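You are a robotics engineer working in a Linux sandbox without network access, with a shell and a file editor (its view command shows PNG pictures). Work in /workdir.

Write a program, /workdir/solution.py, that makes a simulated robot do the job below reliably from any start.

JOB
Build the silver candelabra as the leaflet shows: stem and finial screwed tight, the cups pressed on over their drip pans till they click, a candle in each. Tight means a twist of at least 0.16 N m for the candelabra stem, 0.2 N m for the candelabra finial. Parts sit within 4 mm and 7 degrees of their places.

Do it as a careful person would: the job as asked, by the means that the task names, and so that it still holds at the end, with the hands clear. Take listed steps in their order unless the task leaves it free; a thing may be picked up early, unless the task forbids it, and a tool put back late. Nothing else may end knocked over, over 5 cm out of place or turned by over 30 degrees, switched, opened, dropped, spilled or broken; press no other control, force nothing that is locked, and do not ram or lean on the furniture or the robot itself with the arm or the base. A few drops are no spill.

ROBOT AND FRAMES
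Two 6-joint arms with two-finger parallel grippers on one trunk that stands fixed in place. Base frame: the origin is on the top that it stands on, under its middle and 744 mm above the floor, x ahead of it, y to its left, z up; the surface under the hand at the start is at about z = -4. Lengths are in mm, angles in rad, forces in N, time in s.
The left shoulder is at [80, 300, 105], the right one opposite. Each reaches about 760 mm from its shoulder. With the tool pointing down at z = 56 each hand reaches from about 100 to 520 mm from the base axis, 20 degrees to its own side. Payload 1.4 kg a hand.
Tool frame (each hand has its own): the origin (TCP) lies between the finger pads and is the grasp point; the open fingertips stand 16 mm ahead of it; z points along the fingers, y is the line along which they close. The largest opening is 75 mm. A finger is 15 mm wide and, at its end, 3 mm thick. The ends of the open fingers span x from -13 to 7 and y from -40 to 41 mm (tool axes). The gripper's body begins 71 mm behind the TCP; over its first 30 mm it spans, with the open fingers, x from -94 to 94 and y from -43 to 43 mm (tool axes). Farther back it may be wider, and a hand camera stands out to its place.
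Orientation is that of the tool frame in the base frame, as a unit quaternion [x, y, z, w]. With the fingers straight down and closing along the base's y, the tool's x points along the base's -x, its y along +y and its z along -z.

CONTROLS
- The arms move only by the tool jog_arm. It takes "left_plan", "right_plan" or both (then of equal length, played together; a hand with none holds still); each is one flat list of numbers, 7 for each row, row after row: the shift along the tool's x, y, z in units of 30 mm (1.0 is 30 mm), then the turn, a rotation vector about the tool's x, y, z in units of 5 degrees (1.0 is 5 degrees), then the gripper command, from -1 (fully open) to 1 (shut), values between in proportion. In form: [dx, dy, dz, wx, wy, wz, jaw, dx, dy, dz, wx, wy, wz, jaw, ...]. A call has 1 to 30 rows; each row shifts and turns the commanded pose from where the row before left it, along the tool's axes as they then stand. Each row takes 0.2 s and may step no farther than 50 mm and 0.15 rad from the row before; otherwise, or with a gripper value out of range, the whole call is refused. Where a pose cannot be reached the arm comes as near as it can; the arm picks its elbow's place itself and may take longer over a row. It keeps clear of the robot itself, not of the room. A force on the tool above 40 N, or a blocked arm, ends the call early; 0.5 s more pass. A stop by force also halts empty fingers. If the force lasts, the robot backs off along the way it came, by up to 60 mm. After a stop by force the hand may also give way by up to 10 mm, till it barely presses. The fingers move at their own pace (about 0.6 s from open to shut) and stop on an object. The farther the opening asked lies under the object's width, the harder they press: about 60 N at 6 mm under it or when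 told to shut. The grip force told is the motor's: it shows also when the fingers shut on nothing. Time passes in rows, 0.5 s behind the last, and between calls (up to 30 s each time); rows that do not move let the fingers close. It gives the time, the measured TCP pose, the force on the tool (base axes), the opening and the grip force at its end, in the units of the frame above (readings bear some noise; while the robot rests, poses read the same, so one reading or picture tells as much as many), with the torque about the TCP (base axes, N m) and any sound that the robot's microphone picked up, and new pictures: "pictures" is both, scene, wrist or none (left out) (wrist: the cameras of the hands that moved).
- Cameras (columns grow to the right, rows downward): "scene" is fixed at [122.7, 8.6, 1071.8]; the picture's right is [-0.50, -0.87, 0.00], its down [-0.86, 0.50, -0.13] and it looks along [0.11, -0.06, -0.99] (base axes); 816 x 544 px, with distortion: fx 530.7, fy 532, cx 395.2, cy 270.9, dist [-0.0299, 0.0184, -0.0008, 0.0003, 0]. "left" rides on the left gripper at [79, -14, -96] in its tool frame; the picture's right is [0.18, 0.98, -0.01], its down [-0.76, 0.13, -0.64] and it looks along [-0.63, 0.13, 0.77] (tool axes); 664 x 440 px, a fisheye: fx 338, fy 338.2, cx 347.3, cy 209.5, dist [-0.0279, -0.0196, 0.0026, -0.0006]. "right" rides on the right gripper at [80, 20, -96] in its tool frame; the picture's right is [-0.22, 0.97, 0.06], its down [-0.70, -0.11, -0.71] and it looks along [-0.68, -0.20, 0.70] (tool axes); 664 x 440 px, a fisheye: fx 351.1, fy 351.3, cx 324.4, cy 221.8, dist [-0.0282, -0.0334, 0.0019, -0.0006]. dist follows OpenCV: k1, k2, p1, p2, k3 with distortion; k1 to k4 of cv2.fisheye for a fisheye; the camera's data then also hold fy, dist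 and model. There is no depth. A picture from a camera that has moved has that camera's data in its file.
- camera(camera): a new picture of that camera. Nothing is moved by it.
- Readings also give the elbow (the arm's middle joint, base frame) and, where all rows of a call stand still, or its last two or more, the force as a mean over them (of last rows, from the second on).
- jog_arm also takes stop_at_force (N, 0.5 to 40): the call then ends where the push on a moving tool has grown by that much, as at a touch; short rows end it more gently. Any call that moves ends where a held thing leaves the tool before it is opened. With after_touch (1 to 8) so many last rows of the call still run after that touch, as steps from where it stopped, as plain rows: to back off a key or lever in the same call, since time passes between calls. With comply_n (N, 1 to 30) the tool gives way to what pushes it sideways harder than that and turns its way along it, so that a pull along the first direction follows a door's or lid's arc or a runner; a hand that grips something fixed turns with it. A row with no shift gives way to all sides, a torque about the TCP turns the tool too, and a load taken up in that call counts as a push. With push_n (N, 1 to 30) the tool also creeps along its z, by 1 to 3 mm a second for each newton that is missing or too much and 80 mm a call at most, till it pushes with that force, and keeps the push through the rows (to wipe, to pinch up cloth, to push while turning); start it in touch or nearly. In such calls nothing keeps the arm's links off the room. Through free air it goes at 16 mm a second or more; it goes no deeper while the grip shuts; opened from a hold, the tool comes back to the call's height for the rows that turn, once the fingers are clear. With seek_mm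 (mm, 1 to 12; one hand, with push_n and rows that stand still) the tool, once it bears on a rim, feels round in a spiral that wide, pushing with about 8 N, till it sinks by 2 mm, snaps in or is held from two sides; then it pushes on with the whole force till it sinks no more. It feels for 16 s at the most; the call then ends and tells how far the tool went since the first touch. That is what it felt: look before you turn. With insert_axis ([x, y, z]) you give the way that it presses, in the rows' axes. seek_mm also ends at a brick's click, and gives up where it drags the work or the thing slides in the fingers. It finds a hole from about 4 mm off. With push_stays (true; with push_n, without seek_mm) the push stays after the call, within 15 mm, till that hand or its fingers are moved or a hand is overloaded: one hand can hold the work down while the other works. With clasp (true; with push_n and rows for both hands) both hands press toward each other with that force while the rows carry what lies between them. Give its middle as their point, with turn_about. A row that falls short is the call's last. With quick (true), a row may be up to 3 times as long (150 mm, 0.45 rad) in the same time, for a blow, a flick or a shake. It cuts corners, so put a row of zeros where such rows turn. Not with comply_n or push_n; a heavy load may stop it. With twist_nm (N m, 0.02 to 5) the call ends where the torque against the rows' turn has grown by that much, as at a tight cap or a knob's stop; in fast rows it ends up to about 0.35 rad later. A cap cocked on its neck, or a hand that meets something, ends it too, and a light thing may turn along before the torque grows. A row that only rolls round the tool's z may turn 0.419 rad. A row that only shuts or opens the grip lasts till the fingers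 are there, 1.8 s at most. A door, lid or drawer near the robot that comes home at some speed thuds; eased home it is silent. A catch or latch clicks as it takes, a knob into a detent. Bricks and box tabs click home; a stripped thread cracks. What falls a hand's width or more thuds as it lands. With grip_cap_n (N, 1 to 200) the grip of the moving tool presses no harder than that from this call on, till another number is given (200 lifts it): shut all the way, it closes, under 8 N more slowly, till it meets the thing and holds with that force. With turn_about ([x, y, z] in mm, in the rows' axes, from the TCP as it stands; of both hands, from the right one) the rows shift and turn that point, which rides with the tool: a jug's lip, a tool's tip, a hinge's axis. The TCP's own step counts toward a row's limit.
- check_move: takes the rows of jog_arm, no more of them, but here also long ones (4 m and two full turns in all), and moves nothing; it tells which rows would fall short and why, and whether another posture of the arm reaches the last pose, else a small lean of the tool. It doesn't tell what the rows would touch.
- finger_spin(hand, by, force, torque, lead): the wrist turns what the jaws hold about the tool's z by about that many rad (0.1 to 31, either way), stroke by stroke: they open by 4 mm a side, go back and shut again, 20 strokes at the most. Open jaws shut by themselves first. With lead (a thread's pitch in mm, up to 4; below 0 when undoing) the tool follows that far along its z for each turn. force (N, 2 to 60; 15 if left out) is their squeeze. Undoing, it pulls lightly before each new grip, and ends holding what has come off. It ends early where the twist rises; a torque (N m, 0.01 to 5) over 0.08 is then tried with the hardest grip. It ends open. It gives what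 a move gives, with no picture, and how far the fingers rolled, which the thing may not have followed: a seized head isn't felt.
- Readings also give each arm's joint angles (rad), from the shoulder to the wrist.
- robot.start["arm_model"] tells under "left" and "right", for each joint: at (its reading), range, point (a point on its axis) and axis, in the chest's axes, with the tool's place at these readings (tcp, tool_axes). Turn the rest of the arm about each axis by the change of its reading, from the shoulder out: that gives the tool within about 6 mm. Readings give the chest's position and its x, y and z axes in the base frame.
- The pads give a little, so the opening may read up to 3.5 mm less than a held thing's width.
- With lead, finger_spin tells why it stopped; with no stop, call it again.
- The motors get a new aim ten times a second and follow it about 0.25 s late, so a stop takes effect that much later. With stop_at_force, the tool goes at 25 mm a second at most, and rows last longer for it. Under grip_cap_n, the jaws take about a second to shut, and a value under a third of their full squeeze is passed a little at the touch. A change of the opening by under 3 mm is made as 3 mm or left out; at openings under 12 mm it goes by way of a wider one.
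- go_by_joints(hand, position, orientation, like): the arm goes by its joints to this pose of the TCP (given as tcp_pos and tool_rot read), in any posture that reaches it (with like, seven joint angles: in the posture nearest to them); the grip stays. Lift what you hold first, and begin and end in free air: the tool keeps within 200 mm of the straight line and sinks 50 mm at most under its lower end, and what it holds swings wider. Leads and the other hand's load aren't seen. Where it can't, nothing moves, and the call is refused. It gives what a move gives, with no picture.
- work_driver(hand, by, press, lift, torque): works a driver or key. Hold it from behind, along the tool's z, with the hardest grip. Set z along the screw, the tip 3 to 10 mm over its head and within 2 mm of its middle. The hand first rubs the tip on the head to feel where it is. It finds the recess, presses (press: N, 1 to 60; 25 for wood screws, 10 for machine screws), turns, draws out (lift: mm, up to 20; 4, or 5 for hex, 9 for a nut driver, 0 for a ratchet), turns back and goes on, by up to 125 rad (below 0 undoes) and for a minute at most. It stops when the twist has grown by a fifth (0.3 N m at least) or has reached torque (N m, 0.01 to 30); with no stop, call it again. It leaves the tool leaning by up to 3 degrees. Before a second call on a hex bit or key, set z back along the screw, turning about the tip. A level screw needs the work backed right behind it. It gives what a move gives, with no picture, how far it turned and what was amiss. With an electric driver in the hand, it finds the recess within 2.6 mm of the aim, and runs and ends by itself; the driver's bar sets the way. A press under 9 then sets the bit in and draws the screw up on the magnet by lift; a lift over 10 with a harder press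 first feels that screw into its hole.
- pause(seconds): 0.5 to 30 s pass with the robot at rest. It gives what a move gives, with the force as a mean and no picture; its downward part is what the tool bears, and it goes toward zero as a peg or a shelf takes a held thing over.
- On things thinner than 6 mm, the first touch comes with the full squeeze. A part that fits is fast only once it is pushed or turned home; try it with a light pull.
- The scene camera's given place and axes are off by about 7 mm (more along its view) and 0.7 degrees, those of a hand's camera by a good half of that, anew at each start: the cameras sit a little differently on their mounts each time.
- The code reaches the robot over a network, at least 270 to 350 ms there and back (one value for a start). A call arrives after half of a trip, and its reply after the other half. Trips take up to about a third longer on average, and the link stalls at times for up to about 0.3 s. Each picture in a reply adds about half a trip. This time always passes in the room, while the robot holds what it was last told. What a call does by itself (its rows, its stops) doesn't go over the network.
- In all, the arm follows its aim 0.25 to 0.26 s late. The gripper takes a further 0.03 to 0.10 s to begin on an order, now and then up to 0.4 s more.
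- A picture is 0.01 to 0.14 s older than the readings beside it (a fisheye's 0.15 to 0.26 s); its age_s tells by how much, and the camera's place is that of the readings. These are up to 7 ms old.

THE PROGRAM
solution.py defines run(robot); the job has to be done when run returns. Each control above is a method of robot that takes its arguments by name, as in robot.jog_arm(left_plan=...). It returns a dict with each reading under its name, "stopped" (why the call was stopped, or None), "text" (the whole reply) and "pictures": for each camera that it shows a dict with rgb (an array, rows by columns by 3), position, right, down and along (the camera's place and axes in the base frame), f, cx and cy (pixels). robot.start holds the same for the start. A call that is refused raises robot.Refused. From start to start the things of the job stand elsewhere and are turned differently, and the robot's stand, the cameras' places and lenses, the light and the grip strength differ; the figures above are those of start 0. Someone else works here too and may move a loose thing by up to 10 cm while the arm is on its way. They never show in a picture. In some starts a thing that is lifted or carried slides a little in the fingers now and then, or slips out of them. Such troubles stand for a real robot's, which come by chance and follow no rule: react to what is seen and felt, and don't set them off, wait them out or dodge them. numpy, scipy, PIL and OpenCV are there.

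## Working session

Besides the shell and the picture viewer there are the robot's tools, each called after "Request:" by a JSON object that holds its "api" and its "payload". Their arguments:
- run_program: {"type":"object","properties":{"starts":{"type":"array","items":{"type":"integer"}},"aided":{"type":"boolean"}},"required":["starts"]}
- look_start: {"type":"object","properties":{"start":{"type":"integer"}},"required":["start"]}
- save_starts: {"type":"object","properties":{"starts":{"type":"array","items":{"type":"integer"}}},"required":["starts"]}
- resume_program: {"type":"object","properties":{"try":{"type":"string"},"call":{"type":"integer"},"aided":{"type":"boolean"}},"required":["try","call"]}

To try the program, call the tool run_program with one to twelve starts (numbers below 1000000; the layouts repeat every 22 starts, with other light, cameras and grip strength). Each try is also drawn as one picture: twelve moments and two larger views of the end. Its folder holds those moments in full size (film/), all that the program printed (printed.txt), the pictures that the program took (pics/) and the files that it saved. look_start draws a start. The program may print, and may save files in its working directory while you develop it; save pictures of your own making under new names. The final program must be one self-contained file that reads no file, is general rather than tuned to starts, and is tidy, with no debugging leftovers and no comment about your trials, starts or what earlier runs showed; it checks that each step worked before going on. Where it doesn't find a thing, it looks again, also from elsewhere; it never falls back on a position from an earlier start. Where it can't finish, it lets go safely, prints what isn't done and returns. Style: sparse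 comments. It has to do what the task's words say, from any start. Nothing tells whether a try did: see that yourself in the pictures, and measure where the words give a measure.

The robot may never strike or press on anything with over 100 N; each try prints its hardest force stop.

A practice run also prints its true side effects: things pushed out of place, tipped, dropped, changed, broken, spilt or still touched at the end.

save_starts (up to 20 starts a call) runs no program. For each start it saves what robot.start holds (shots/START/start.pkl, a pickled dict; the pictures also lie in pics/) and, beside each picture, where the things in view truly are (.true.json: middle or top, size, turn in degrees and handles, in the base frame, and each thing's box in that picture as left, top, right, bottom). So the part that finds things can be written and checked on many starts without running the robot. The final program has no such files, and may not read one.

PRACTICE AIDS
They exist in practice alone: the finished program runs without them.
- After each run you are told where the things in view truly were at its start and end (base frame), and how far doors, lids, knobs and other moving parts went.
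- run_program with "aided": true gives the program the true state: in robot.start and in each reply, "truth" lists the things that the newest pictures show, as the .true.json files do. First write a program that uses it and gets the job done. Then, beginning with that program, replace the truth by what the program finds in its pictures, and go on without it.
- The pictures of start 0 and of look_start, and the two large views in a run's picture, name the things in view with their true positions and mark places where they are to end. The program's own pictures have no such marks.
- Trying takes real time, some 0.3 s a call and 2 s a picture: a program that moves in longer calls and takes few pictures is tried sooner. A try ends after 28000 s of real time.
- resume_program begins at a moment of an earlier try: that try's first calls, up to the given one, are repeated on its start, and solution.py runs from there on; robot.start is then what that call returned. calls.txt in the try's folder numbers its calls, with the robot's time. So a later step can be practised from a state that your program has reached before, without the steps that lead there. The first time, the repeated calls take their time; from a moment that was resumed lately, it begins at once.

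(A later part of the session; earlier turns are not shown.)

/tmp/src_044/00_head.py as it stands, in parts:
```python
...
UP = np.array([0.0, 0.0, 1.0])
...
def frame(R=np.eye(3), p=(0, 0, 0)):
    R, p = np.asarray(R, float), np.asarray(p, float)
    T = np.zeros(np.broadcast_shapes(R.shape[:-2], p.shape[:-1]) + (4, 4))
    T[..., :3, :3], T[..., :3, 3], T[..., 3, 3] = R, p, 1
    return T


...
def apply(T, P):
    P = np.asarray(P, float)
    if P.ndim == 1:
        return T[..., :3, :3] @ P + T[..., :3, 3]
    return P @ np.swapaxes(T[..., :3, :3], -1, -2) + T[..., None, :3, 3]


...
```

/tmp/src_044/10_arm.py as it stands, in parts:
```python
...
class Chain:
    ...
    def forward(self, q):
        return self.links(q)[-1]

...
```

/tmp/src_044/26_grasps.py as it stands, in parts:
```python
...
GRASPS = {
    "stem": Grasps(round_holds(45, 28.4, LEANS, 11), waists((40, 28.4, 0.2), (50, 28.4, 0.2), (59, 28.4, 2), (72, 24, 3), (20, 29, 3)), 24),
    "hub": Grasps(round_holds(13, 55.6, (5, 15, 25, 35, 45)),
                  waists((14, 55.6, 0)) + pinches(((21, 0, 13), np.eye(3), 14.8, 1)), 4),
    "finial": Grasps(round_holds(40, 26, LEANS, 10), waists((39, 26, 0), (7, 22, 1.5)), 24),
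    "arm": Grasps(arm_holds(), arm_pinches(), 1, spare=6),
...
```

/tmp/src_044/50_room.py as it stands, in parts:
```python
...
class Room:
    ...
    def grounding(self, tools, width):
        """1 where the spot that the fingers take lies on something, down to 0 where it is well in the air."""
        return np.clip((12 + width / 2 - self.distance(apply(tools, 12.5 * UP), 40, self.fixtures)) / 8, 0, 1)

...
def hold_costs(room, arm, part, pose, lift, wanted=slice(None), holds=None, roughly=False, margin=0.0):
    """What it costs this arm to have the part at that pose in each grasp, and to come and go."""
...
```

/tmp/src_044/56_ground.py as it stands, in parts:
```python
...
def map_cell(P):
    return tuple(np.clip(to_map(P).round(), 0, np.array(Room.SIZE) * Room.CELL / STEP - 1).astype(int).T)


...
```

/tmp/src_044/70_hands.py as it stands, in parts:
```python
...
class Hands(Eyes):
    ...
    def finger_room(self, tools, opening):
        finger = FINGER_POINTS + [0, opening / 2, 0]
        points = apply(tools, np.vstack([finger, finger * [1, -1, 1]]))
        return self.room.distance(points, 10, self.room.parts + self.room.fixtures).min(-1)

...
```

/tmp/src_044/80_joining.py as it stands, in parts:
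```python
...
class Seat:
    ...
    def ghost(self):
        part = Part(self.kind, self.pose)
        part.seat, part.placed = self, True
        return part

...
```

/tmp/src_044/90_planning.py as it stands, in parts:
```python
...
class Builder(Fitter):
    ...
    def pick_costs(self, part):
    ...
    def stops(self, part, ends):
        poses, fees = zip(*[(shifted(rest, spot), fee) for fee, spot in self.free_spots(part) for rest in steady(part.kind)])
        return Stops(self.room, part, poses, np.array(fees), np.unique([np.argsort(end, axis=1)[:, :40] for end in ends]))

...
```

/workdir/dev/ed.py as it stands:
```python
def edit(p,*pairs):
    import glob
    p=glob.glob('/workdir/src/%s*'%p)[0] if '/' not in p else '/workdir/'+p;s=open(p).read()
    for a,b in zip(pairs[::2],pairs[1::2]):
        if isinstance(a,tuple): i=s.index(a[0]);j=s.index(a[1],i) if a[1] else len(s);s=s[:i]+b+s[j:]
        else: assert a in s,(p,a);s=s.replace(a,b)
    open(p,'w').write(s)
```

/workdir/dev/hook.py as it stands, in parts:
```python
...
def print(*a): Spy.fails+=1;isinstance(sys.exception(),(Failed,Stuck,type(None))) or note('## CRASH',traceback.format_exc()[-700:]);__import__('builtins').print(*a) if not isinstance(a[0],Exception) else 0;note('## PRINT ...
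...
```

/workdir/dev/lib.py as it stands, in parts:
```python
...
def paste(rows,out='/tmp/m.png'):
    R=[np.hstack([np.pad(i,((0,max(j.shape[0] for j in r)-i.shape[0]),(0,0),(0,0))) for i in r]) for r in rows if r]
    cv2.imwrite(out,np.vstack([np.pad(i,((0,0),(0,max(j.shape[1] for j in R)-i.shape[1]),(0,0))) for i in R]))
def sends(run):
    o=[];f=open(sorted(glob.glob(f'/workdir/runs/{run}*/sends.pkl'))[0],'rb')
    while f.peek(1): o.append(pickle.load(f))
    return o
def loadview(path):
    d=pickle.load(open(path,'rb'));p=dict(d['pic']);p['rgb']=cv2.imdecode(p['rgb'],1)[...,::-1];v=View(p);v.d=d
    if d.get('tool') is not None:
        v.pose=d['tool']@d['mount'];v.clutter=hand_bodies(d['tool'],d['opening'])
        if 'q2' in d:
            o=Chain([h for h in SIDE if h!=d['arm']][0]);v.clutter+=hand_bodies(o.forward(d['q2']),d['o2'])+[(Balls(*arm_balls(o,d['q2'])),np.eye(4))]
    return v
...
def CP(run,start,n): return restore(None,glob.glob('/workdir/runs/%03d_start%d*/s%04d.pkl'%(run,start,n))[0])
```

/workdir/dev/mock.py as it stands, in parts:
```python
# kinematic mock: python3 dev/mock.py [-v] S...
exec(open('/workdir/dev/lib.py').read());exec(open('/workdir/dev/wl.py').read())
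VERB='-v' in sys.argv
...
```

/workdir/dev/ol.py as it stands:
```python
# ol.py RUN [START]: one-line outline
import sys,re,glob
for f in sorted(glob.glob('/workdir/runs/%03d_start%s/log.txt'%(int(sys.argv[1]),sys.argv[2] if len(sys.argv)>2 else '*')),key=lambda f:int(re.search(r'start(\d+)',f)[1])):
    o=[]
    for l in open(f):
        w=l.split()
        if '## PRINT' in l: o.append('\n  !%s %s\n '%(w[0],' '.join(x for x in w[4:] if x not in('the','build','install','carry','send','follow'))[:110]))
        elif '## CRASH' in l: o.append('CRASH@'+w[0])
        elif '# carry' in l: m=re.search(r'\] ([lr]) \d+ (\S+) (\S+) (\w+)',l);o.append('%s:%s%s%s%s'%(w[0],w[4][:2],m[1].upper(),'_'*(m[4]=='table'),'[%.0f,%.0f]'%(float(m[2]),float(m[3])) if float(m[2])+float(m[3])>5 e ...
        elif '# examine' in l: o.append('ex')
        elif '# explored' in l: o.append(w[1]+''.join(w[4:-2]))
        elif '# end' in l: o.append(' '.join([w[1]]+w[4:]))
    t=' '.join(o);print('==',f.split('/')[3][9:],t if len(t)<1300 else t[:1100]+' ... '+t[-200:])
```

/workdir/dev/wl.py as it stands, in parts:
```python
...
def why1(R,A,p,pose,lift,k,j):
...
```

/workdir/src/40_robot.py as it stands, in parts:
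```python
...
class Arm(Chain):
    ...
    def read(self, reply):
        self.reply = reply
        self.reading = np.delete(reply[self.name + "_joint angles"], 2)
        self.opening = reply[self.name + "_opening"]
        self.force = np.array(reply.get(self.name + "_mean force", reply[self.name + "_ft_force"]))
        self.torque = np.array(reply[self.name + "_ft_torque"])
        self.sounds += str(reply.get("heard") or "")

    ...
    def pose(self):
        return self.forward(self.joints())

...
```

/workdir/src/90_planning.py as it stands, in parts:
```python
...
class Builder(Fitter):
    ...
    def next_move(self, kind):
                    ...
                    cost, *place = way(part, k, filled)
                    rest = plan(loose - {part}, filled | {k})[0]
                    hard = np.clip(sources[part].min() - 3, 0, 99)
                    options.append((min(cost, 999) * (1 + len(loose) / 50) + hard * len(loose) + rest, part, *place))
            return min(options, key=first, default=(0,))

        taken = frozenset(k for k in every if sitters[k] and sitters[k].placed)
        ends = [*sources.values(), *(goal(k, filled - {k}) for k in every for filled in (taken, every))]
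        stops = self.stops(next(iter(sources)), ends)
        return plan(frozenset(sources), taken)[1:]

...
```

```bash
cd /workdir && export OMP_NUM_THREADS=1 && python3 - <<'E'
exec(open('/workdir/dev/ed.py').read())
edit('90','stops = self.stops(next(iter(sources)), ends)','stops = self.stops(next(iter(sources)) if len(sources) == 1 else seats[0].ghost(), ends)')
exec(open('/workdir/dev/lib.py').read())
ims=[np.ascontiguousarray(loadview('runs/044_start306/v%04d.pkl'%n).rgb[...,::-1]) for n in (771,774,788,805)]
paste([ims[:2],ims[2:]])
S=sends('044_start306');A=Chain('right')
for s in S:
    if 772<=s['n']<=783: T=A.forward(s['q']);print(s['n'],s['by'],T[:3,3],T[:3,1],T[:3,2],'F',s['F'],'o',s['o'],s['q'][2])
for n in (771,774,788): print([ (t['centre'],t['yaw'],t['tilt']) for t in loadview('runs/044_start306/v%04d.pkl'%n).d['truth'] if 'a arm' in t['name']])
E
cat src/26_grasps.py; python3 dev/ol.py 042 240
```

```text
772 move [ 587.85 -600.42   34.35] [ 0.7  -0.16  0.7 ] [ 0.57 -0.47 -0.67] F [ 3.2 -3.1 -0.6] o 17.6 1.4342665295451842
774 g [ 587.93 -600.44   34.13] [ 0.69 -0.17  0.7 ] [ 0.57 -0.47 -0.68] F [ 3.39 -2.53 -0.47] o 17.6 1.4342665295451842
775 close_in [ 616.12 -618.21   14.42] [ 0.67 -0.18  0.72] [ 0.58 -0.47 -0.66] F [-4.6  3.1  0.8] o 17.6 1.2550118587971786
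776 close_in [ 616.02 -620.45   15.43] [ 0.68 -0.16  0.71] [ 0.57 -0.5  -0.66] F [-0.59  0.03  0.2 ] o 17.6 1.250265617522248
777 close_in [ 616.71 -618.89   10.92] [ 0.67 -0.17  0.72] [ 0.57 -0.5  -0.65] F [ 2.75 -1.54  1.51] o 17.6 1.2742665295451843
778 close_in [ 615.42 -620.77    9.09] [ 0.69 -0.18  0.7 ] [ 0.56 -0.48 -0.68] F [-4.91  3.02  4.07] o 17.4 1.2182665295451842
779 take_hold [ 614.47 -616.86    3.  ] [ 0.7  -0.18  0.69] [ 0.56 -0.46 -0.69] F [-3.67  2.38  5.01] o 0.0 1.2132665295451843
780 let_go [ 615.22 -615.58    3.75] [ 0.71 -0.18  0.69] [ 0.56 -0.46 -0.69] F [-4.1  2.5 -0.4] o 0.0 1.2141785172243498
781 let_go [ 620.25 -617.64   11.4 ] [ 0.69 -0.17  0.7 ] [ 0.58 -0.46 -0.68] F [-2.2   1.34 -0.29] o 17.0 1.2002665295451842
782 let_go [ 591.82 -596.63   38.71] [ 0.7  -0.18  0.69] [ 0.57 -0.46 -0.69] F [ 4.09 -2.95  0.13] o 17.0 1.3982665295451842
783 move [ 582.42 -526.9   136.99] [ 0.62 -0.58  0.52] [ 0.45 -0.28 -0.85] F [-0.7  1.7 -1.6] o 17.0 1.0640118587971785
[([397.0, -305.0, 141.0], 61.0, 2), ([338.0, -412.0, 142.0], -119.0, 3), ([421.0, -388.0, 141.0], -29.0, 2), ([675.0, -641.0, 7.0], -15.0, 102)]
[([397.0, -305.0, 141.0], 61.0, 2), ([338.0, -412.0, 142.0], -119.0, 3), ([421.0, -388.0, 141.0], -29.0, 2), ([675.0, -641.0, 7.0], -15.0, 102)]
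[([397.0, -305.0, 141.0], 61.0, 2), ([338.0, -412.0, 142.0], -119.0, 3), ([421.0, -388.0, 141.0], -29.0, 2), ([681.0, -657.0, 4.0], -26.0, 81)]
WEIGHT = {"foot": 20, "stem": 3.6, "hub": 1.3, "finial": 1.6, "arm": 0.8, "pan": 0.4, "cup": 0.7, "candle": 0.25}
BALANCE = {"stem": (0, 0, 45), "finial": (0, 0, 31), "arm": (42, 0, 10)}


class Part:
    seat, fast, merit, examined, moves, tries = None, False, 0.0, False, 0, 0

    def __init__(self, kind, pose, shape=None):
        self.kind, self.shape, self.weight = kind, shape or SHAPES[kind], WEIGHT.get(kind)
        self.pose, self.balance = pose, np.array(BALANCE.get(kind, self.shape.centre), float)
        self.placed = kind == "foot"

    @property
    def pose(self):
        return self.body[1]

    @pose.setter
    def pose(self, pose):
        self.body, self.centre, skin = (self.shape, pose), apply(pose, self.shape.centre), apply(pose, self.shape.sparse)
        self.top, self.breadth = skin[:, 2].max() + 3, norm((skin - self.centre)[:, :2]).max() + 3


# ---------------------------------------------------------------- ways to take hold

def across(lean, sink=None):
    """The tool gripping a rod that runs up the z axis, leaning so many degrees from straight above.

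    The fingertips pass the rod's middle by sink mm."""
    R = about(1, lean * DEG) @ FLIP
    if sink is None:
        return frame(R) @ frame(p=(1, 0, -7))
    corner = R @ np.array([[7.5, 0, 16], [-6, 0, 16]]).T
    side = np.sign(lean)
    return frame(R, (-side * (sink + (side * corner[0]).min()), 0, -(R @ [0, 0, 16 - sink])[2]))


class Grasps:
    """Tool poses in the part's frame, by kind of hold and by the part's symmetry.

    Makeshift holds serve only to get a part out of a tight spot."""

    def __init__(self, holds, makeshift, turns, force=200, spare=9):
        poses, self.width, self.cost = (np.array(a) for a in zip(*holds, *makeshift))
        self.poses = frame(about(2, np.arange(turns) * 2 * np.pi / turns)) @ poses[:, None]
        self.proper, self.force = np.arange(len(poses)) < len(holds), force
        self.opening = np.minimum(self.width + 2 * np.where(self.proper, spare, 5), 75)


def round_holds(height, width, leans, sink=None):
    return [(shifted(across(s * lean, sink if lean > 48 else None), height * UP), width, (lean / 60) ** 2)
            for lean in leans for s in (-1, 1)]


def pinches(*spots, sinks=(3.5, 7)):
    """Holds by the fingertips from all round. A spot is a middle, the turn of the closing line, a width and a cost."""
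    return [(frame(R @ about(1, spin * DEG), middle) @ frame(p=(0, 0, sink - 16)), width, cost + 3 / sink)
            for middle, R, width, cost in spots for spin in range(0, 360, 9) for sink in sinks]


def waists(*spots, **options):
    return pinches(*[(height * UP, np.eye(3), width, cost) for height, width, cost in spots], **options)


def arm_holds():
    holds = []
    for x, z, slope, cost in ((30, 9.9, -52, 0), (37, 1.3, -51, 0.1), (49, -7, -17, 0.4), (62, -6.6, 22, 0.8), (71, -0.3, 56, 1.2)):
        station = frame(about(1, (90 - slope) * DEG), (x, 0, z))
        for roll, lean, sink in itertools.product((0, 45, 78, 90, 102, 135), (60, 75, 90, 105, 120), (3.5, 5.5)):
            for half, s in itertools.product((0, 180), (-1, 1)):
                pose = station @ frame(about(2, (roll + half) * DEG)) @ across(s * lean, sink)
                holds.append((pose, 7.2, cost + 0.4 * (5.5 - sink) + 0.3 * abs(lean - 90) / 30))
    return holds


def arm_pinches():
    """The square plug is best taken by its faces. The last holds take the arch deep between the fingers."""
    stations = ((0, -11, 0), (1, 11.5, 13), (7, 19.7, 52), (14, 22.3, 100), (34, 5, 141), (49, -7, 107), (62, -6.6, 68),
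                (ARM_SPAN, 9, 0), (ARM_SPAN, 33, 0))
    spots = [((x, 0, z), about(1, slope * DEG) @ about(2, s * roll * DEG), 7.2, 1 + 4 * (x == 0) * np.sin(2 * roll * DEG) ** 2)
             for x, z, slope in stations for roll in (10, 40, 65, 90, 115, 140, 170) for s in (-1, 1)]
    return pinches(*spots, sinks=(3,)) + pinches(*[((14, 0, 22.3), about(2, turn), 7.2, 4) for turn in (0, np.pi)], sinks=(11,))


def pan_holds():
    return [(pose, width, cost + fee) for height, fee in ((8.5, 0), (12.5, 1.5))
            for pose, width, cost in round_holds(height, 52, (5, 12, 19, 26, 33, 40))]


def end_to_end(length):
    return [(frame(about(0, s * np.pi / 2), length / 2 * UP) @ frame(p=-7 * UP), length, 2) for s in (-1, 1)]


LEANS = (20, 30, 40, 53, 57, 61, 66, 72, 80, 90)
GRASPS = {
    "stem": Grasps(round_holds(45, 28.4, LEANS, 11), waists((40, 28.4, 0.2), (50, 28.4, 0.2), (59, 28.4, 2), (72, 24, 3), (20, 29, 3)), 24),
    "hub": Grasps(round_holds(13, 55.6, (5, 15, 25, 35, 45)),
                  waists((14, 55.6, 0)) + pinches(((21, 0, 13), np.eye(3), 14.8, 1)), 4),
    "finial": Grasps(round_holds(40, 26, LEANS, 10), waists((39, 26, 0), (7, 22, 1.5)), 24),
    "arm": Grasps(arm_holds(), arm_pinches(), 1, spare=6),
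    "pan": Grasps(pan_holds(), waists((8.5, 52, 0)), 24, force=25, spare=7),
    "cup": Grasps(round_holds(29, 27, LEANS, 10), waists((26, 27, 0), sinks=(0.7, 3.5, 7)) + end_to_end(38), 24),
    "candle": Grasps(round_holds(62, 20, LEANS, 7), waists((30, 20, 0.3), (55, 20, 0), (76, 20, 0.3)), 24, force=15),
}
DEEP = np.arange(-80, 0)
== 240 t408{} 160:stR 
  !171 stem is gone pick check_hold
  181:stR 
  !296 right arm stopped: row 1 (row 1: arm can't take that pose from this posture; short by 0.0 mm and 0.07 rad) scr
  ex 394:huR_ 411:huR 449:fiR 
  !460 finial is gone insert reach move check_hold
  484:fiR 607:arR 639:arR_ 660:arL[2,7] 717:arL[2,8] ex 
  !796 arm is gone examine
  ex 814:arR[21,10] 878:paR 911:paR 946:paR 985:paR 1026:cuR 1070:cuR_ 1088:cuR 1125:cuR_ 1141:cuL 1191:cuR_ 1211:cuR 1249:caR 1280:caR 1317:caR 1357:caR 
  !1413 The candelabra is built.
  t3296 real 4633 busy 3895 cpu 427 mem 384
```

View /tmp/m.png

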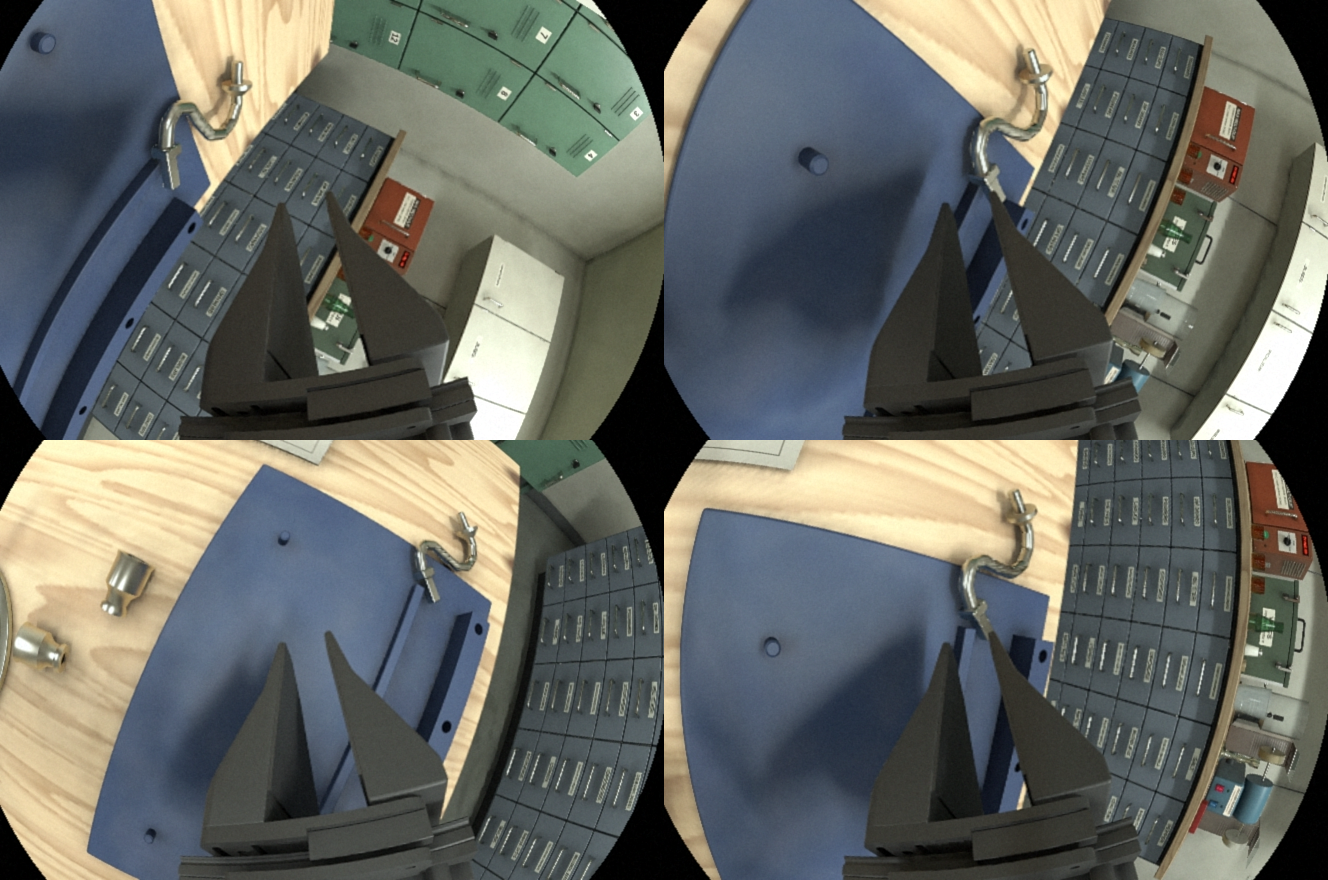

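```bash
cd /workdir && cat dev/xt.py; for d in runs/04[0-4]_start*; do s=${d##*start}; if [ $((s%22)) = 20 ] && [ -f $d/log.txt ]; then echo == $d; grep -A4 -E "# carry arm \[ *6[5-9][0-9.]* +-6" $d/log.txt | grep -E "carry|take_hold|picked|PRINT" | sed -E 's/ +/ /g' | cut -c1-110; fi; done
```

```text
# hard picks only
STOP=lambda k,B:Spy.fails>=4 or Spy.now>750
def mr(s,kind):
    o=[(s.pick_costs(p).min(),p) for p in s.room.parts if not p.placed and not p.moves and (min(norm(p.centre-a.base) for a in s.arms)>490 or min(norm(p.centre-a.base) for a in s.arms)<180 or p.kind=='arm' and tilt(p.pose)<.3)]
    o=[(c,p) for c,p in o if c>3.5 or p.kind=='arm' and (tilt(p.pose)<.3 or p.centre[0]>640)]
    note('   hard',*['%s%s%.0f'%(p.kind,p.centre.round(),c) for c,p in o])
    if not o: raise SystemExit
    c,p=min(o,key=first);picks=s.pick_costs(p)
    if not p.examined: s.examine(p)
    elif picks.min()<4 or not s.unblock(p,picks.min()): s.set_aside(p,picks)
    return True
Builder.make_room=mr;Builder.weigh_site=lambda s:None
_rep=Fitter.report
def rep(s,arm,seat,t):
    _rep(s,arm,seat,t)
    if 'haul' in t and Spy.n%3==0: state(arm.other);s.look(arm);say('arm',arm.part.centre)
Fitter.report=rep
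== runs/040_start174
931 t2141 # carry arm [ 665. -639. 11.] r 1628 10.0 6.5 seat [ 344. -347. 137.] lean 72
934 t2149 take_hold r arm 0.30 [0.7 1.5 3.4] [-2.2 -2.9 1.6]
942 t2163 ## PRINT the arm is gone build install carry pick take_hold
960 t2212 # carry arm [ 684. -645. 10.] r 1332 12.1 9.2 seat [ 344. -347. 137.] lean 72
963 t2220 take_hold r arm 0.30 [-2.2 1.9 -0.1] [-1.2 -0.6 0.9]
971 t2233 ## PRINT the arm is gone build install carry pick take_hold
996 t2298 # carry arm [ 692. -644. 8.] r 2764 20.0 10.9 seat [ 344. -347. 137.] lean 70
999 t2309 take_hold r arm 0.31 [ 1.4 -2. 0.1] [-2.5 -0.9 -0.3]
1007 t2323 ## PRINT the arm is gone build install carry pick take_hold
== runs/041_start196
130 t316 # carry arm [ 663. -639. 11.] r 2190 10.6 6.4 table [ 167. -601. 3.] lean 80
133 t326 take_hold r arm 0.34 [0.3 0.3 2.5] [-2.1 0.2 -0.6]
139 t337 ## PRINT the arm is gone build mr set_aside carry pick take_hold
160 t386 # carry arm [ 677. -640. 9.] r 2751 4.1 2.2 table [ 167. -601. 3.] lean 60
164 t398 take_hold r arm 0.37 [ 2.3 -0.9 -0. ] [-2.1 0.2 0.1]
171 t411 picked 9.0
== runs/041_start218
== runs/041_start42
== runs/041_start64
143 t352 # carry arm [ 665. -640. 11.] r 2190 5.0 6.4 table [ 169. -599. 3.] lean 80
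146 t364 take_hold r arm 0.26 [0.1 0.4 0.5] [-0.1 -0.3 -1.1]
154 t378 ## PRINT the arm is gone build mr set_aside carry pick take_hold
173 t425 # carry arm [ 676. -642. 9.] r 2751 4.2 2.2 table [ 169. -599. 3.] lean 60
177 t438 take_hold r arm 0.31 [ 1.8 -2. 0.5] [ 0. 1.3 -0.5]
184 t451 picked 8.8
== runs/042_start240
814 t1950 # carry arm [ 670. -642. 9.] r 236 20.7 10.5 seat [ 337. -348. 137.] lean 89
817 t1961 take_hold r arm 0.18 [0.9 5.4 0.3] [ 0.8 1.8 -7.5]
823 t1972 picked 7.2
== runs/044_start306
771 t1958 # carry arm [ 663. -639. 12.] r 2190 5.1 6.6 seat [ 338. -348. 136.] lean 80
774 t1966 take_hold r arm 0.30 [1.6 1.9 1.7] [ 0.3 -0.6 -0.7]
782 t1981 ## PRINT the arm is gone build install carry pick take_hold
801 t2022 # carry arm [ 668. -654. 8.] r 2190 11.7 6.6 seat [ 338. -348. 136.] lean 80
805 t2036 take_hold r arm 0.33 [ 1. -2. 0.5] [ 0.4 0.5 -0.8]
810 t2045 ## PRINT the right arm stopped: stopped in row 2 (right hand): the force on the tool passed its limi
831 t2093 # carry arm [ 668. -654. 8.] r 2190 10.8 6.6 seat [ 339. -349. 137.] lean 80
837 t2114 take_hold r arm 0.16 [ 1.3 -9.2 1.6] [ 0.3 -1.8 0.7]
837 t2114 ## PRINT the arm is gone build install carry pick take_hold
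857 t2169 # carry arm [ 677. -668. 9.] r 2446 6.4 8.1 seat [ 339. -349. 137.] lean 83
860 t2180 take_hold r arm 0.29 [ 1.7 -0.1 -0.9] [ 1.7 -0.5 -0.3]
861 t2183 ## PRINT the right arm stopped: stopped in row 9 (right hand): the arm was blocked (upper arm on som
```

```bash
cd /workdir && export OMP_NUM_THREADS=1 && python3 - <<'E'
exec(open('/workdir/dev/lib.py').read())
import matplotlib;matplotlib.use('Agg')
E
cat src/25_parts.py | sed -n 1,45p
```

```text
def hub_outline():
    quarter = np.vstack([[[28, -7.4], [28, 7.4]], arc(14.2, 31.4, 58.6, 4)])
    turns = [about(2, k * np.pi / 2)[:2, :2].T for k in range(4)]
    holes = [square(3.9, SOCKET_RADIUS)[::-1] @ t for t in turns]
    return [np.vstack([quarter @ t for t in turns]), arc(7, 345, 0, 24), *holes]


def pegs(xs, y, top):
    return [lathe([(0, 8), (3.5, 8), (3.5, top), (0, top)], x, y, 4) for x in xs]


SOCKET_RADIUS, ARM_SPAN = 20.5, 75.0
SHAPES = {
    "foot": Shape(lathe([(0, 0), (69.5, 0), (69, 6.9), (64, 10), (57.5, 15.1), (34.5, 20.2), (21, 29), (17, 34),
                         (3.5, 34), (3.5, 46.5), (2.5, 47.5), (0, 47.5)], step=2)),
    "stem": Shape(lathe([(3.8, 12), (3.8, 0), (16, 0), (16, 14), (10.3, 22), (14.2, 34), (14.2, 56), (9, 70.8),
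                         (12.4, 79), (12.4, 85), (6.6, 85), (6.6, 103.7), (3.5, 103.7), (3.5, 117.5), (2.5, 118.5),
                         (0, 118.5)])),
    "hub": Shape(prism(hub_outline(), 0, 22)),
    "finial": Shape(lathe([(3.8, 12), (3.8, 0), (11.1, 0), (11.1, 13.7), (7.3, 20), (13.2, 33), (13.2, 45.7),
                           (4.2, 56.2), (5.3, 62.4), (0, 68.5)])),
    "arm": Shape(prism([square(3.5)], -19.8, 1), prism([square(5.7)], 0, 6.1),
                 tube([(0, 4), (3, 16.6), (11, 22.8), (22, 20.8), (30.6, 9.2), (42.2, -5), (55.8, -9.1),
                       (68.4, -4.1), (ARM_SPAN, 5.6), (ARM_SPAN, 15)], 3.6),
                 lathe([(0, 12.7), (3.6, 12.7), (10.9, 20.4), (10.9, 23.5), (3.6, 23.5), (3.6, 38.7), (3, 39.7),
                        (0, 39.7)], ARM_SPAN)),
    "pan": Shape(lathe([(4.2, 2.3), (4.2, 0), (10, 0), (26, 5.3), (26, 11.4), (24.7, 11.4), (24.7, 5.7), (10, 2.3),
                        (4.2, 2.3), (4.2, 2.2)])),
    "cup": Shape(lathe([(0, 0), (9.4, 0), (9.3, 3.6), (8.1, 6.6), (8.4, 11), (13.5, 17.2), (13.5, 35.1), (14.1, 38),
                        (11.4, 38), (10.5, 36), (10.5, 20), (0, 20)])),
    "candle": Shape(lathe([(0, 0), (10, 0), (10, 82), (2.5, 94), (0.8, 94), (0.8, 102), (0, 102)])),
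    "pan tray": Shape(slab(324, -114, 114, 0, 8), slab(274, -93, -59, 8, 26), *pegs((-120, -40, 40, 120), 0, 16)),
    "arm tray": Shape(slab(324, -114, 114, 0, 8), slab(260, 30, 39, 8, 18), slab(260, 79, 99, 8, 28),
                      *pegs((-112, 112), -70, 16)),
    "plate": Shape(slab(84, -114, 114, 0, 22)),
    "mast": Shape(lathe([(0, 0), (57, 0), (57, 20), (30, 40), (0, 40)], step=8),
                  lathe([(0, 0), (50, 0), (50, 700), (0, 700)], -20, step=8)),
}Traceback (most recent call last):
  File "<stdin>", line 2, in <module>
ModuleNotFoundError: No module named 'matplotlib'
```

```bash
cd /workdir && export OMP_NUM_THREADS=1 && cat > /tmp/g1.py <<'E'
exec(open('/workdir/dev/lib.py').read());exec(open('/workdir/dev/wl.py').read())
print(sorted(glob.glob('runs/044_start306/s07*.pkl')))
B=CP(44,306,771);R=B.room;A=B.arms[1]
p=[p for p in R.parts if p.kind=='arm' and not p.placed][0];G=GRASPS['arm']
C=B.pick_costs(p)[1,:,0]
n0=G.proper.sum()
for k in np.argsort(C)[:25]:
    T=p.pose@G.poses[k,0];j=k-n0
    print(k,'%.1f'%C[k],'station',j//560 if j>=0 else 'P','roll',(10,40,65,90,115,140,170)[j%560//80] if j>=0 else '', 'y',T[:3,1],'z',T[:3,2],'ground %.2f'%R.grounding(T[None],7.2)[0],'spot',apply(T,13*UP),'room deeper',B.finger_room(T@frame(p=np.arange(0,7,2)[:,None]*UP),17.2))
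print(R.table,p.pose)
E
python3 /tmp/g1.py
```

```text
['runs/044_start306/s0715.pkl', 'runs/044_start306/s0731.pkl', 'runs/044_start306/s0738.pkl', 'runs/044_start306/s0760.pkl', 'runs/044_start306/s0771.pkl', 'runs/044_start306/s0791.pkl']Traceback (most recent call last):
  File "/tmp/g1.py", line 3, in <module>
    B=CP(44,306,771);R=B.room;A=B.arms[1]
                       ^^^^^^
AttributeError: 'tuple' object has no attribute 'room'
```

```bash
cd /workdir && export OMP_NUM_THREADS=1 && sed -i 's/B=CP(44,306,771);/B=CP(44,306,771)[0];/; /^print(sorted/d' /tmp/g1.py && python3 /tmp/g1.py
```

```text
2190 5.1 station 1 roll 140 y [ 0.67 -0.17  0.72] z [ 0.59 -0.47 -0.65] ground 0.59 spot [ 625.78 -627.31   14.63] room deeper [-1.46 -2.77 -3.92 -3.58]
2673 5.3 station 2 roll 115 y [ 0.42 -0.75  0.51] z [ 0.46 -0.31 -0.83] ground 0.85 spot [ 633.51 -621.08   12.46] room deeper [-1.33 -2.99 -3.71 -3.85]
1886 5.6 station 1 roll 40 y [-0.67  0.17 -0.72] z [ 0.74  0.13 -0.66] ground 0.59 spot [ 625.78 -627.31   14.63] room deeper [-1.42 -2.74 -3.95 -3.58]
1890 6.4 station 1 roll 40 y [-0.67  0.17 -0.72] z [ 0.59 -0.47 -0.65] ground 0.59 spot [ 625.78 -627.31   14.63] room deeper [-1.14 -2.45 -3.76 -3.9 ]
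2193 8.0 station 1 roll 140 y [ 0.67 -0.17  0.72] z [ 0.73 -0.02 -0.68] ground 0.59 spot [ 625.78 -627.31   14.63] room deeper [-1.31 -1.91 -3.28 -3.83]
2189 9.0 station 1 roll 140 y [ 0.67 -0.17  0.72] z [ 0.51 -0.6  -0.61] ground 0.60 spot [ 625.78 -627.31   14.63] room deeper [-2.09 -3.31 -3.46 -3.97]
1887 9.6 station 1 roll 40 y [-0.67  0.17 -0.72] z [ 0.73 -0.02 -0.68] ground 0.59 spot [ 625.78 -627.31   14.63] room deeper [-0.71 -2.07 -3.43 -3.86]
2191 11.0 station 1 roll 140 y [ 0.67 -0.17  0.72] z [ 0.65 -0.33 -0.68] ground 0.59 spot [ 625.78 -627.31   14.63] room deeper [-0.75 -2.11 -3.48 -3.84]
1891 11.3 station 1 roll 40 y [-0.67  0.17 -0.72] z [ 0.51 -0.6  -0.61] ground 0.60 spot [ 625.78 -627.31   14.63] room deeper [-3.88 -3.59 -3.94 -3.87]
2675 12.2 station 2 roll 115 y [ 0.42 -0.75  0.51] z [ 0.68 -0.11 -0.73] ground 0.86 spot [ 633.51 -621.08   12.46] room deeper [-3.89 -3.95 -4.36 -3.98]
2192 12.5 station 1 roll 140 y [ 0.67 -0.17  0.72] z [ 0.7  -0.18 -0.69] ground 0.59 spot [ 625.78 -627.31   14.63] room deeper [ 0.03 -1.35 -2.73 -3.94]
2188 12.7 station 1 roll 140 y [ 0.67 -0.17  0.72] z [ 0.42 -0.71 -0.56] ground 0.60 spot [ 625.78 -627.31   14.63] room deeper [-2.61 -3.72 -3.32 -3.89]
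1889 12.8 station 1 roll 40 y [-0.67  0.17 -0.72] z [ 0.65 -0.33 -0.68] ground 0.59 spot [ 625.78 -627.31   14.63] room deeper [-0.59 -1.95 -3.31 -3.83]
2752 12.9 station 2 roll 140 y [ 0.36 -0.45  0.82] z [ 0.49 -0.65 -0.58] ground 0.87 spot [ 633.51 -621.08   12.46] room deeper [-2.95 -3.98 -3.8  -3.9 ]
2674 13.2 station 2 roll 115 y [ 0.42 -0.75  0.51] z [ 0.57 -0.22 -0.79] ground 0.86 spot [ 633.51 -621.08   12.46] room deeper [-2.3  -3.54 -3.6  -3.66]
1888 14.4 station 1 roll 40 y [-0.67  0.17 -0.72] z [ 0.7  -0.18 -0.69] ground 0.59 spot [ 625.78 -627.31   14.63] room deeper [ 0.03 -1.35 -2.73 -3.94]
2753 15.1 station 2 roll 140 y [ 0.36 -0.45  0.82] z [ 0.61 -0.55 -0.57] ground 0.87 spot [ 633.51 -621.08   12.46] room deeper [-3.29 -3.91 -3.97 -3.93]
2525 16.4 station 2 roll 65 y [-0.42  0.75 -0.51] z [ 0.68 -0.11 -0.73] ground 0.86 spot [ 633.51 -621.08   12.46] room deeper [-3.18 -3.36 -3.97 -3.95]
2447 16.5 station 2 roll 40 y [-0.36  0.45 -0.82] z [ 0.61 -0.55 -0.57] ground 0.87 spot [ 633.51 -621.08   12.46] room deeper [-3.41 -3.86 -3.84 -3.96]
3805 17.0 station 4 roll 115 y [0.87 0.43 0.24] z [ 0.48 -0.63 -0.61] ground 0.53 spot [ 655.98 -642.05   13.18] room deeper [-1.19 -2.4  -1.73 -3.21]
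3886 17.9 station 4 roll 140 y [0.68 0.39 0.62] z [ 0.73 -0.38 -0.57] ground 0.54 spot [ 655.98 -642.05   13.18] room deeper [-2.17 -1.97 -2.35 -3.48]
2754 18.7 station 2 roll 140 y [ 0.36 -0.45  0.82] z [ 0.71 -0.43 -0.55] ground 0.87 spot [ 633.51 -621.08   12.46] room deeper [-3.77 -3.93 -3.79 -3.89]
232 19.4 station P roll  y [0.73 0.39 0.56] z [ 0.68 -0.33 -0.66] ground 0.50 spot [ 651.84 -637.     14.9 ] room deeper [-1.42 -2.05 -1.73 -3.05]
2448 20.6 station 2 roll 40 y [-0.36  0.45 -0.82] z [ 0.49 -0.65 -0.58] ground 0.87 spot [ 633.51 -621.08   12.46] room deeper [-2.93 -4.   -5.66 -5.66]
2446 20.7 station 2 roll 40 y [-0.36  0.45 -0.82] z [ 0.71 -0.43 -0.55] ground 0.87 spot [ 633.51 -621.08   12.46] room deeper [-3.98 -3.79 -3.99 -3.86]
-3.8966106240163367 [[   0.96   -0.13    0.24  622.07]
 [  -0.26   -0.17    0.95 -637.98]
 [  -0.08   -0.98   -0.2    17.04]
 [   0.      0.      0.      1.  ]]
```

```bash
cd /workdir && export OMP_NUM_THREADS=1 && cat > /tmp/g2.py <<'E'
exec(open('/workdir/dev/lib.py').read());exec(open('/workdir/dev/wl.py').read())
B=CP(44,306,771)[0];R=B.room;A=B.arms[1]
p=[p for p in R.parts if p.kind=='arm' and not p.placed][0];G=GRASPS['arm']
C=B.pick_costs(p)[1,:,0];Cr=hold_costs(R,A,p,p.pose,14*UP,roughly=True)[:,0]
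n0=G.proper.sum()
for st in (0,3,4):
  ks=np.arange(n0+560*st,n0+560*st+560)
  for k in ks[np.argsort(Cr[ks])[:6]]:
    T=p.pose@G.poses[k,0];j=k-n0
    print(k,'%.1f rough %.1f'%(C[k],Cr[k]),'station',st,'roll',(10,40,65,90,115,140,170)[j%560//80], 'y',T[:3,1],'z',T[:3,2],'ground %.2f'%R.grounding(T[None],7.2)[0])
    why1(R,A,p,p.pose,14*UP,k,0)
H=R.heights;im=np.uint8(np.clip(H,0,255));im=cv2.cvtColor(cv2.resize(im,None,fx=4,fy=4,interpolation=0),8)
im[...,1]|=np.uint8(B.ground.top*60)
for q in R.parts+R.fixtures:
    for c in np.array(map_cell(apply(q.pose,q.shape.sparse))).T: im[tuple(c)]=(0,0,255) if q in R.parts else (255,100,0)
cv2.imwrite('/tmp/m.png',im[::-1,::-1])
E
python3 /tmp/g2.py
```

```text
1628 20.8 rough 3.9 station 0 roll 140 y [ 0.72 -0.03  0.69] z [ 0.55 -0.59 -0.59] ground 1.00
     r 1628 tilt53 roll44 ['arm tray -0.7 s0.0', 'arm 8.3 s0.0', 'arm tray 6.5 s0.0'] [-0.56  0.91  1.24  0.09  1.79  1.19]
1629 22.5 rough 3.9 station 0 roll 140 y [ 0.72 -0.03  0.69] z [ 0.61 -0.46 -0.65] ground 1.00
     r 1629 tilt49 roll44 ['arm tray -0.8 s0.0', 'foot 9.0 s0.0', 'arm tray 6.8 s0.0'] [-0.61  0.95  1.12  0.23  1.61  1.16]
1627 20.9 rough 3.9 station 0 roll 140 y [ 0.72 -0.03  0.69] z [ 0.47 -0.71 -0.52] ground 1.00
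     r 1627 tilt58 roll44 ['arm tray -0.6 s0.0', 'arm 5.6 s0.0', 'map 5.6 s0.0'] [-0.51  0.9   1.31 -0.02  1.98  1.2 ]
1630 25.0 rough 3.9 station 0 roll 140 y [ 0.72 -0.03  0.69] z [ 0.65 -0.31 -0.69] ground 1.00
     r 1630 tilt46 roll44 ['arm tray -1.1 s0.0', 'foot 9.0 s0.0', 'arm 5.6 s0.0'] [-0.66  1.04  0.94  0.39  1.43  1.13]
1331 24.1 rough 4.0 station 0 roll 40 y [-0.72  0.03 -0.69] z [ 0.61 -0.46 -0.65] ground 1.00
     r 1331 tilt49 roll-44 ['arm tray -1.0 s0.1', 'arm tray 4.7 s0.0', 'arm tray 2.4 s0.1'] [-0.45  0.93  1.27  0.1   1.72 -1.87]
1330 23.4 rough 4.1 station 0 roll 40 y [-0.72  0.03 -0.69] z [ 0.65 -0.31 -0.69] ground 1.00
     r 1330 tilt46 roll-44 ['arm tray -0.9 s0.2', 'arm tray 6.4 s0.2', 'arm tray 3.5 s0.1'] [-0.5   0.92  1.24  0.2   1.54 -1.91]
3085 31.3 rough 3.0 station 3 roll 65 y [ 0.31  0.73 -0.61] z [ 0.44 -0.68 -0.59] ground 1.00
     r 3085 tilt54 roll-37 ['arm tray -1.9 s0.0', 'map 2.2 s0.0', 'map 0.7 s0.0'] [-0.36  1.22  0.65  0.47  2.08 -0.44]
3005 inf rough 19.9 station 3 roll 40 y [ 0.16  0.44 -0.89] z [ 0.36 -0.86 -0.36] ground 1.00
     r 3005 tilt69 roll-62 ['map -4.0 s0.0', 'map -2.7 s0.0', 'map -3.5 s0.0'] [-0.28  1.24  0.85  0.05  2.39 -0.84]
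3416 inf rough inf station 3 roll 170 y [0.2  0.33 0.92] z [-0.51  0.84 -0.19] ground 1.00
     r 3416 tilt79 roll67 ['self nan sinf', 'self nan sinf', 'self nan sinf'] [-0.57   nan   nan   nan  1.13 -1.12]
3417 inf rough inf station 3 roll 170 y [0.2  0.33 0.92] z [-0.64  0.76 -0.13] ground 1.00
     r 3417 tilt83 roll67 ['self nan sinf', 'self nan sinf', 'self nan sinf'] [-0.54   nan   nan   nan  1.24 -1.14]
3418 inf rough inf station 3 roll 170 y [0.2  0.33 0.92] z [-0.75  0.66 -0.07] ground 1.00
     r 3418 tilt86 roll67 ['self nan sinf', 'self nan sinf', 'self nan sinf'] [-0.5    nan   nan   nan  1.35 -1.15]
3419 inf rough inf station 3 roll 170 y [0.2  0.33 0.92] z [-0.84  0.55 -0.01] ground 1.00
     r 3419 tilt89 roll67 ['self nan sinf', 'self nan sinf', 'self nan sinf'] [-0.47   nan   nan   nan  1.46 -1.16]
3886 17.9 rough 1.1 station 4 roll 140 y [0.68 0.39 0.62] z [ 0.73 -0.38 -0.57] ground 0.54
     r 3886 tilt56 roll39 ['itself -0.5 s0.0', 'cup 7.8 s0.0', 'arm 4.5 s0.0'] [-0.59  1.08  0.95  0.16  1.48  0.78]
3887 35.4 rough 2.1 station 4 roll 140 y [0.68 0.39 0.62] z [ 0.73 -0.24 -0.64] ground 0.54
     r 3887 tilt50 roll39 ['arm -1.2 s0.4', 'arm 6.1 s0.0', 'arm -1.9 s1.4'] [-0.62  1.28  0.49  0.54  1.35  0.74]
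3968 inf rough 9.5 station 4 roll 170 y [0.29 0.24 0.93] z [ 0.95  0.06 -0.31] ground 0.57
     r 3968 tilt72 roll68 ['arm tray -2.0 s0.0', 'arm tray 0.4 s0.0', 'arm tray 0.3 s0.0'] [-0.74  1.31  0.77 -0.04  0.82  1.01]
3805 17.0 rough 28.3 station 4 roll 115 y [0.87 0.43 0.24] z [ 0.48 -0.63 -0.61] ground 0.53
     r 3805 tilt52 roll14 ['arm tray -0.8 s0.0', 'arm tray 5.7 s0.0', 'arm 0.6 s0.1'] [-0.46  1.21  0.62  0.46  1.94  0.58]
3967 42.4 rough 37.4 station 4 roll 170 y [0.29 0.24 0.93] z [ 0.96 -0.09 -0.27] ground 0.57
     r 3967 tilt74 roll68 ['arm tray -1.6 s0.0', 'arm tray 0.4 s0.0', 'arm tray 0.3 s0.0'] [-0.72  1.18  1.09 -0.33  0.98  1.09]
3976 inf rough inf station 4 roll 170 y [0.29 0.24 0.93] z [ 0.17  0.94 -0.3 ] ground 0.55
     r 3976 tilt73 roll68 ['self nan sinf', 'self nan sinf', 'self nan sinf'] [-0.71   nan   nan   nan  0.62 -0.84]/workdir/src/50_room.py:89: RuntimeWarning: invalid value encountered in cast
  at = ((P - [*self.CORNER, self.table]) / self.CELL).astype(int)
```

View /tmp/m.png

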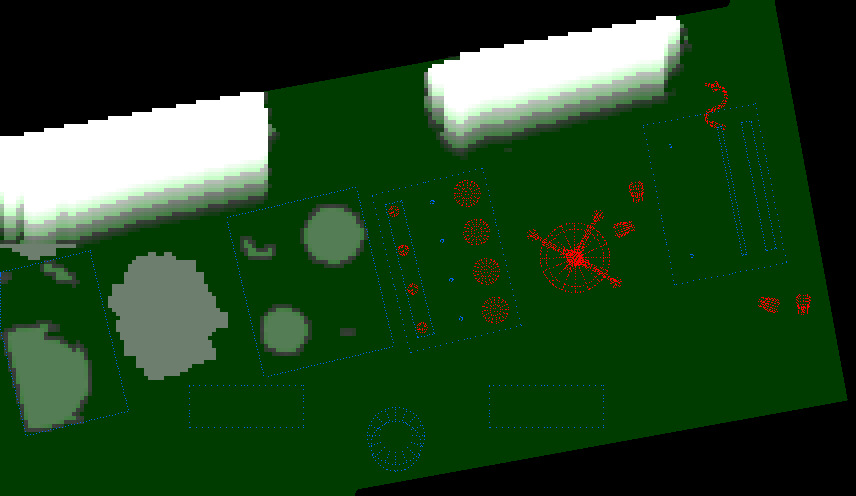

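```bash
cd /workdir && for s in 297 298 299 300 301 302 303 305 307; do python3 dev/ol.py 044 $s | grep -E "^ *!|==" | cut -c1-150 | grep -v "is built"; done; grep -h "blocked\|passed its limit" runs/044_start30[15]/log.txt | grep PRINT | cut -c1-330
```

```text
== 297 t229{} 103:stL 200:huR 231:fiL 
  !369 right arm stopped: row 1 (row 1: arm can't take that pose from this posture; short by 0.0 mm and 0.052 rad) sc
  !824 cup is gone insert reach move check_hold
  !898 cup is gone pick check_hold
== 298 t267{} 109:stR_ 126:stR 218:huR 251:fiR_ 
  !262 finial is gone set_down put_down reach move check_hold
  !433 arm is gone pick check_hold
  !587 arm is gone better_hand hand_over move check_hold
== 299 t232{} 103:cuR_ 121:stR_ 139:stR 230:huR 264:fiR_ 283:fiR 416:arL 450:arR 506:arL[1,7] 564:arL[1,8] 648:paR 680:paR 715:paR 749:paR 780:cuR 823
== 300 t226{} 103:stL 198:huL 233:fiL 382:arL 419:arL 468:arL_ 488:arR 539:arR[4,6] 
  !576 arm sits badly in fingers insert check_hold
  !612 arm sits badly in fingers insert check_hold
== 301 t378{} 152:stR_ 171:stR 
  !186 foot is gone insert gauge
  !702 arm is gone pry take_hold
  !720 arm is gone examine
  !987 hub is gone insert gauge
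== 302 t225{} 103:stR 195:huR 231:fiR 356:arR 379:arR 421:arL[2,8] 
  !453 arm is gone insert reach move check_hold
  !917 cup is gone pick check_hold
== 303 t229{} 103:stR 250:huR 282:fiR 414:arL[1,4] 
  !427 arm is gone pick take_hold
== 305 t229{} ex 114:stL_ 133:stR 230:huR ex 278:fiL_ 294:fiL 441:arL 481:arR 522:arR 568:arL[1,8] 631:paR 667:paR 699:paR 735:paR 765:cuR_ 784:cuR 82
  !1224 candle does not go in insert
  !1234 right arm stopped: stopped in row 12 (right hand): force on tool passed its limit at 40 N (the readings are fr
== 307 t222{} 103:stR_ 122:stR 214:huR 249:fiR 401:arL 442:arR 474:arR 528:arL[0,8] 586:paR 620:paR 654:paR 691:paR 724:cuL_ 745:cuL 786:cuR_ 807:cuR 
1234 t2920 ## PRINT the right arm stopped: stopped in row 12 (right hand): the force on the tool passed its limit at 40 N (the readings are from after the stop); the commanded pose is now the measured one build recover set_down put_down follow send send
```

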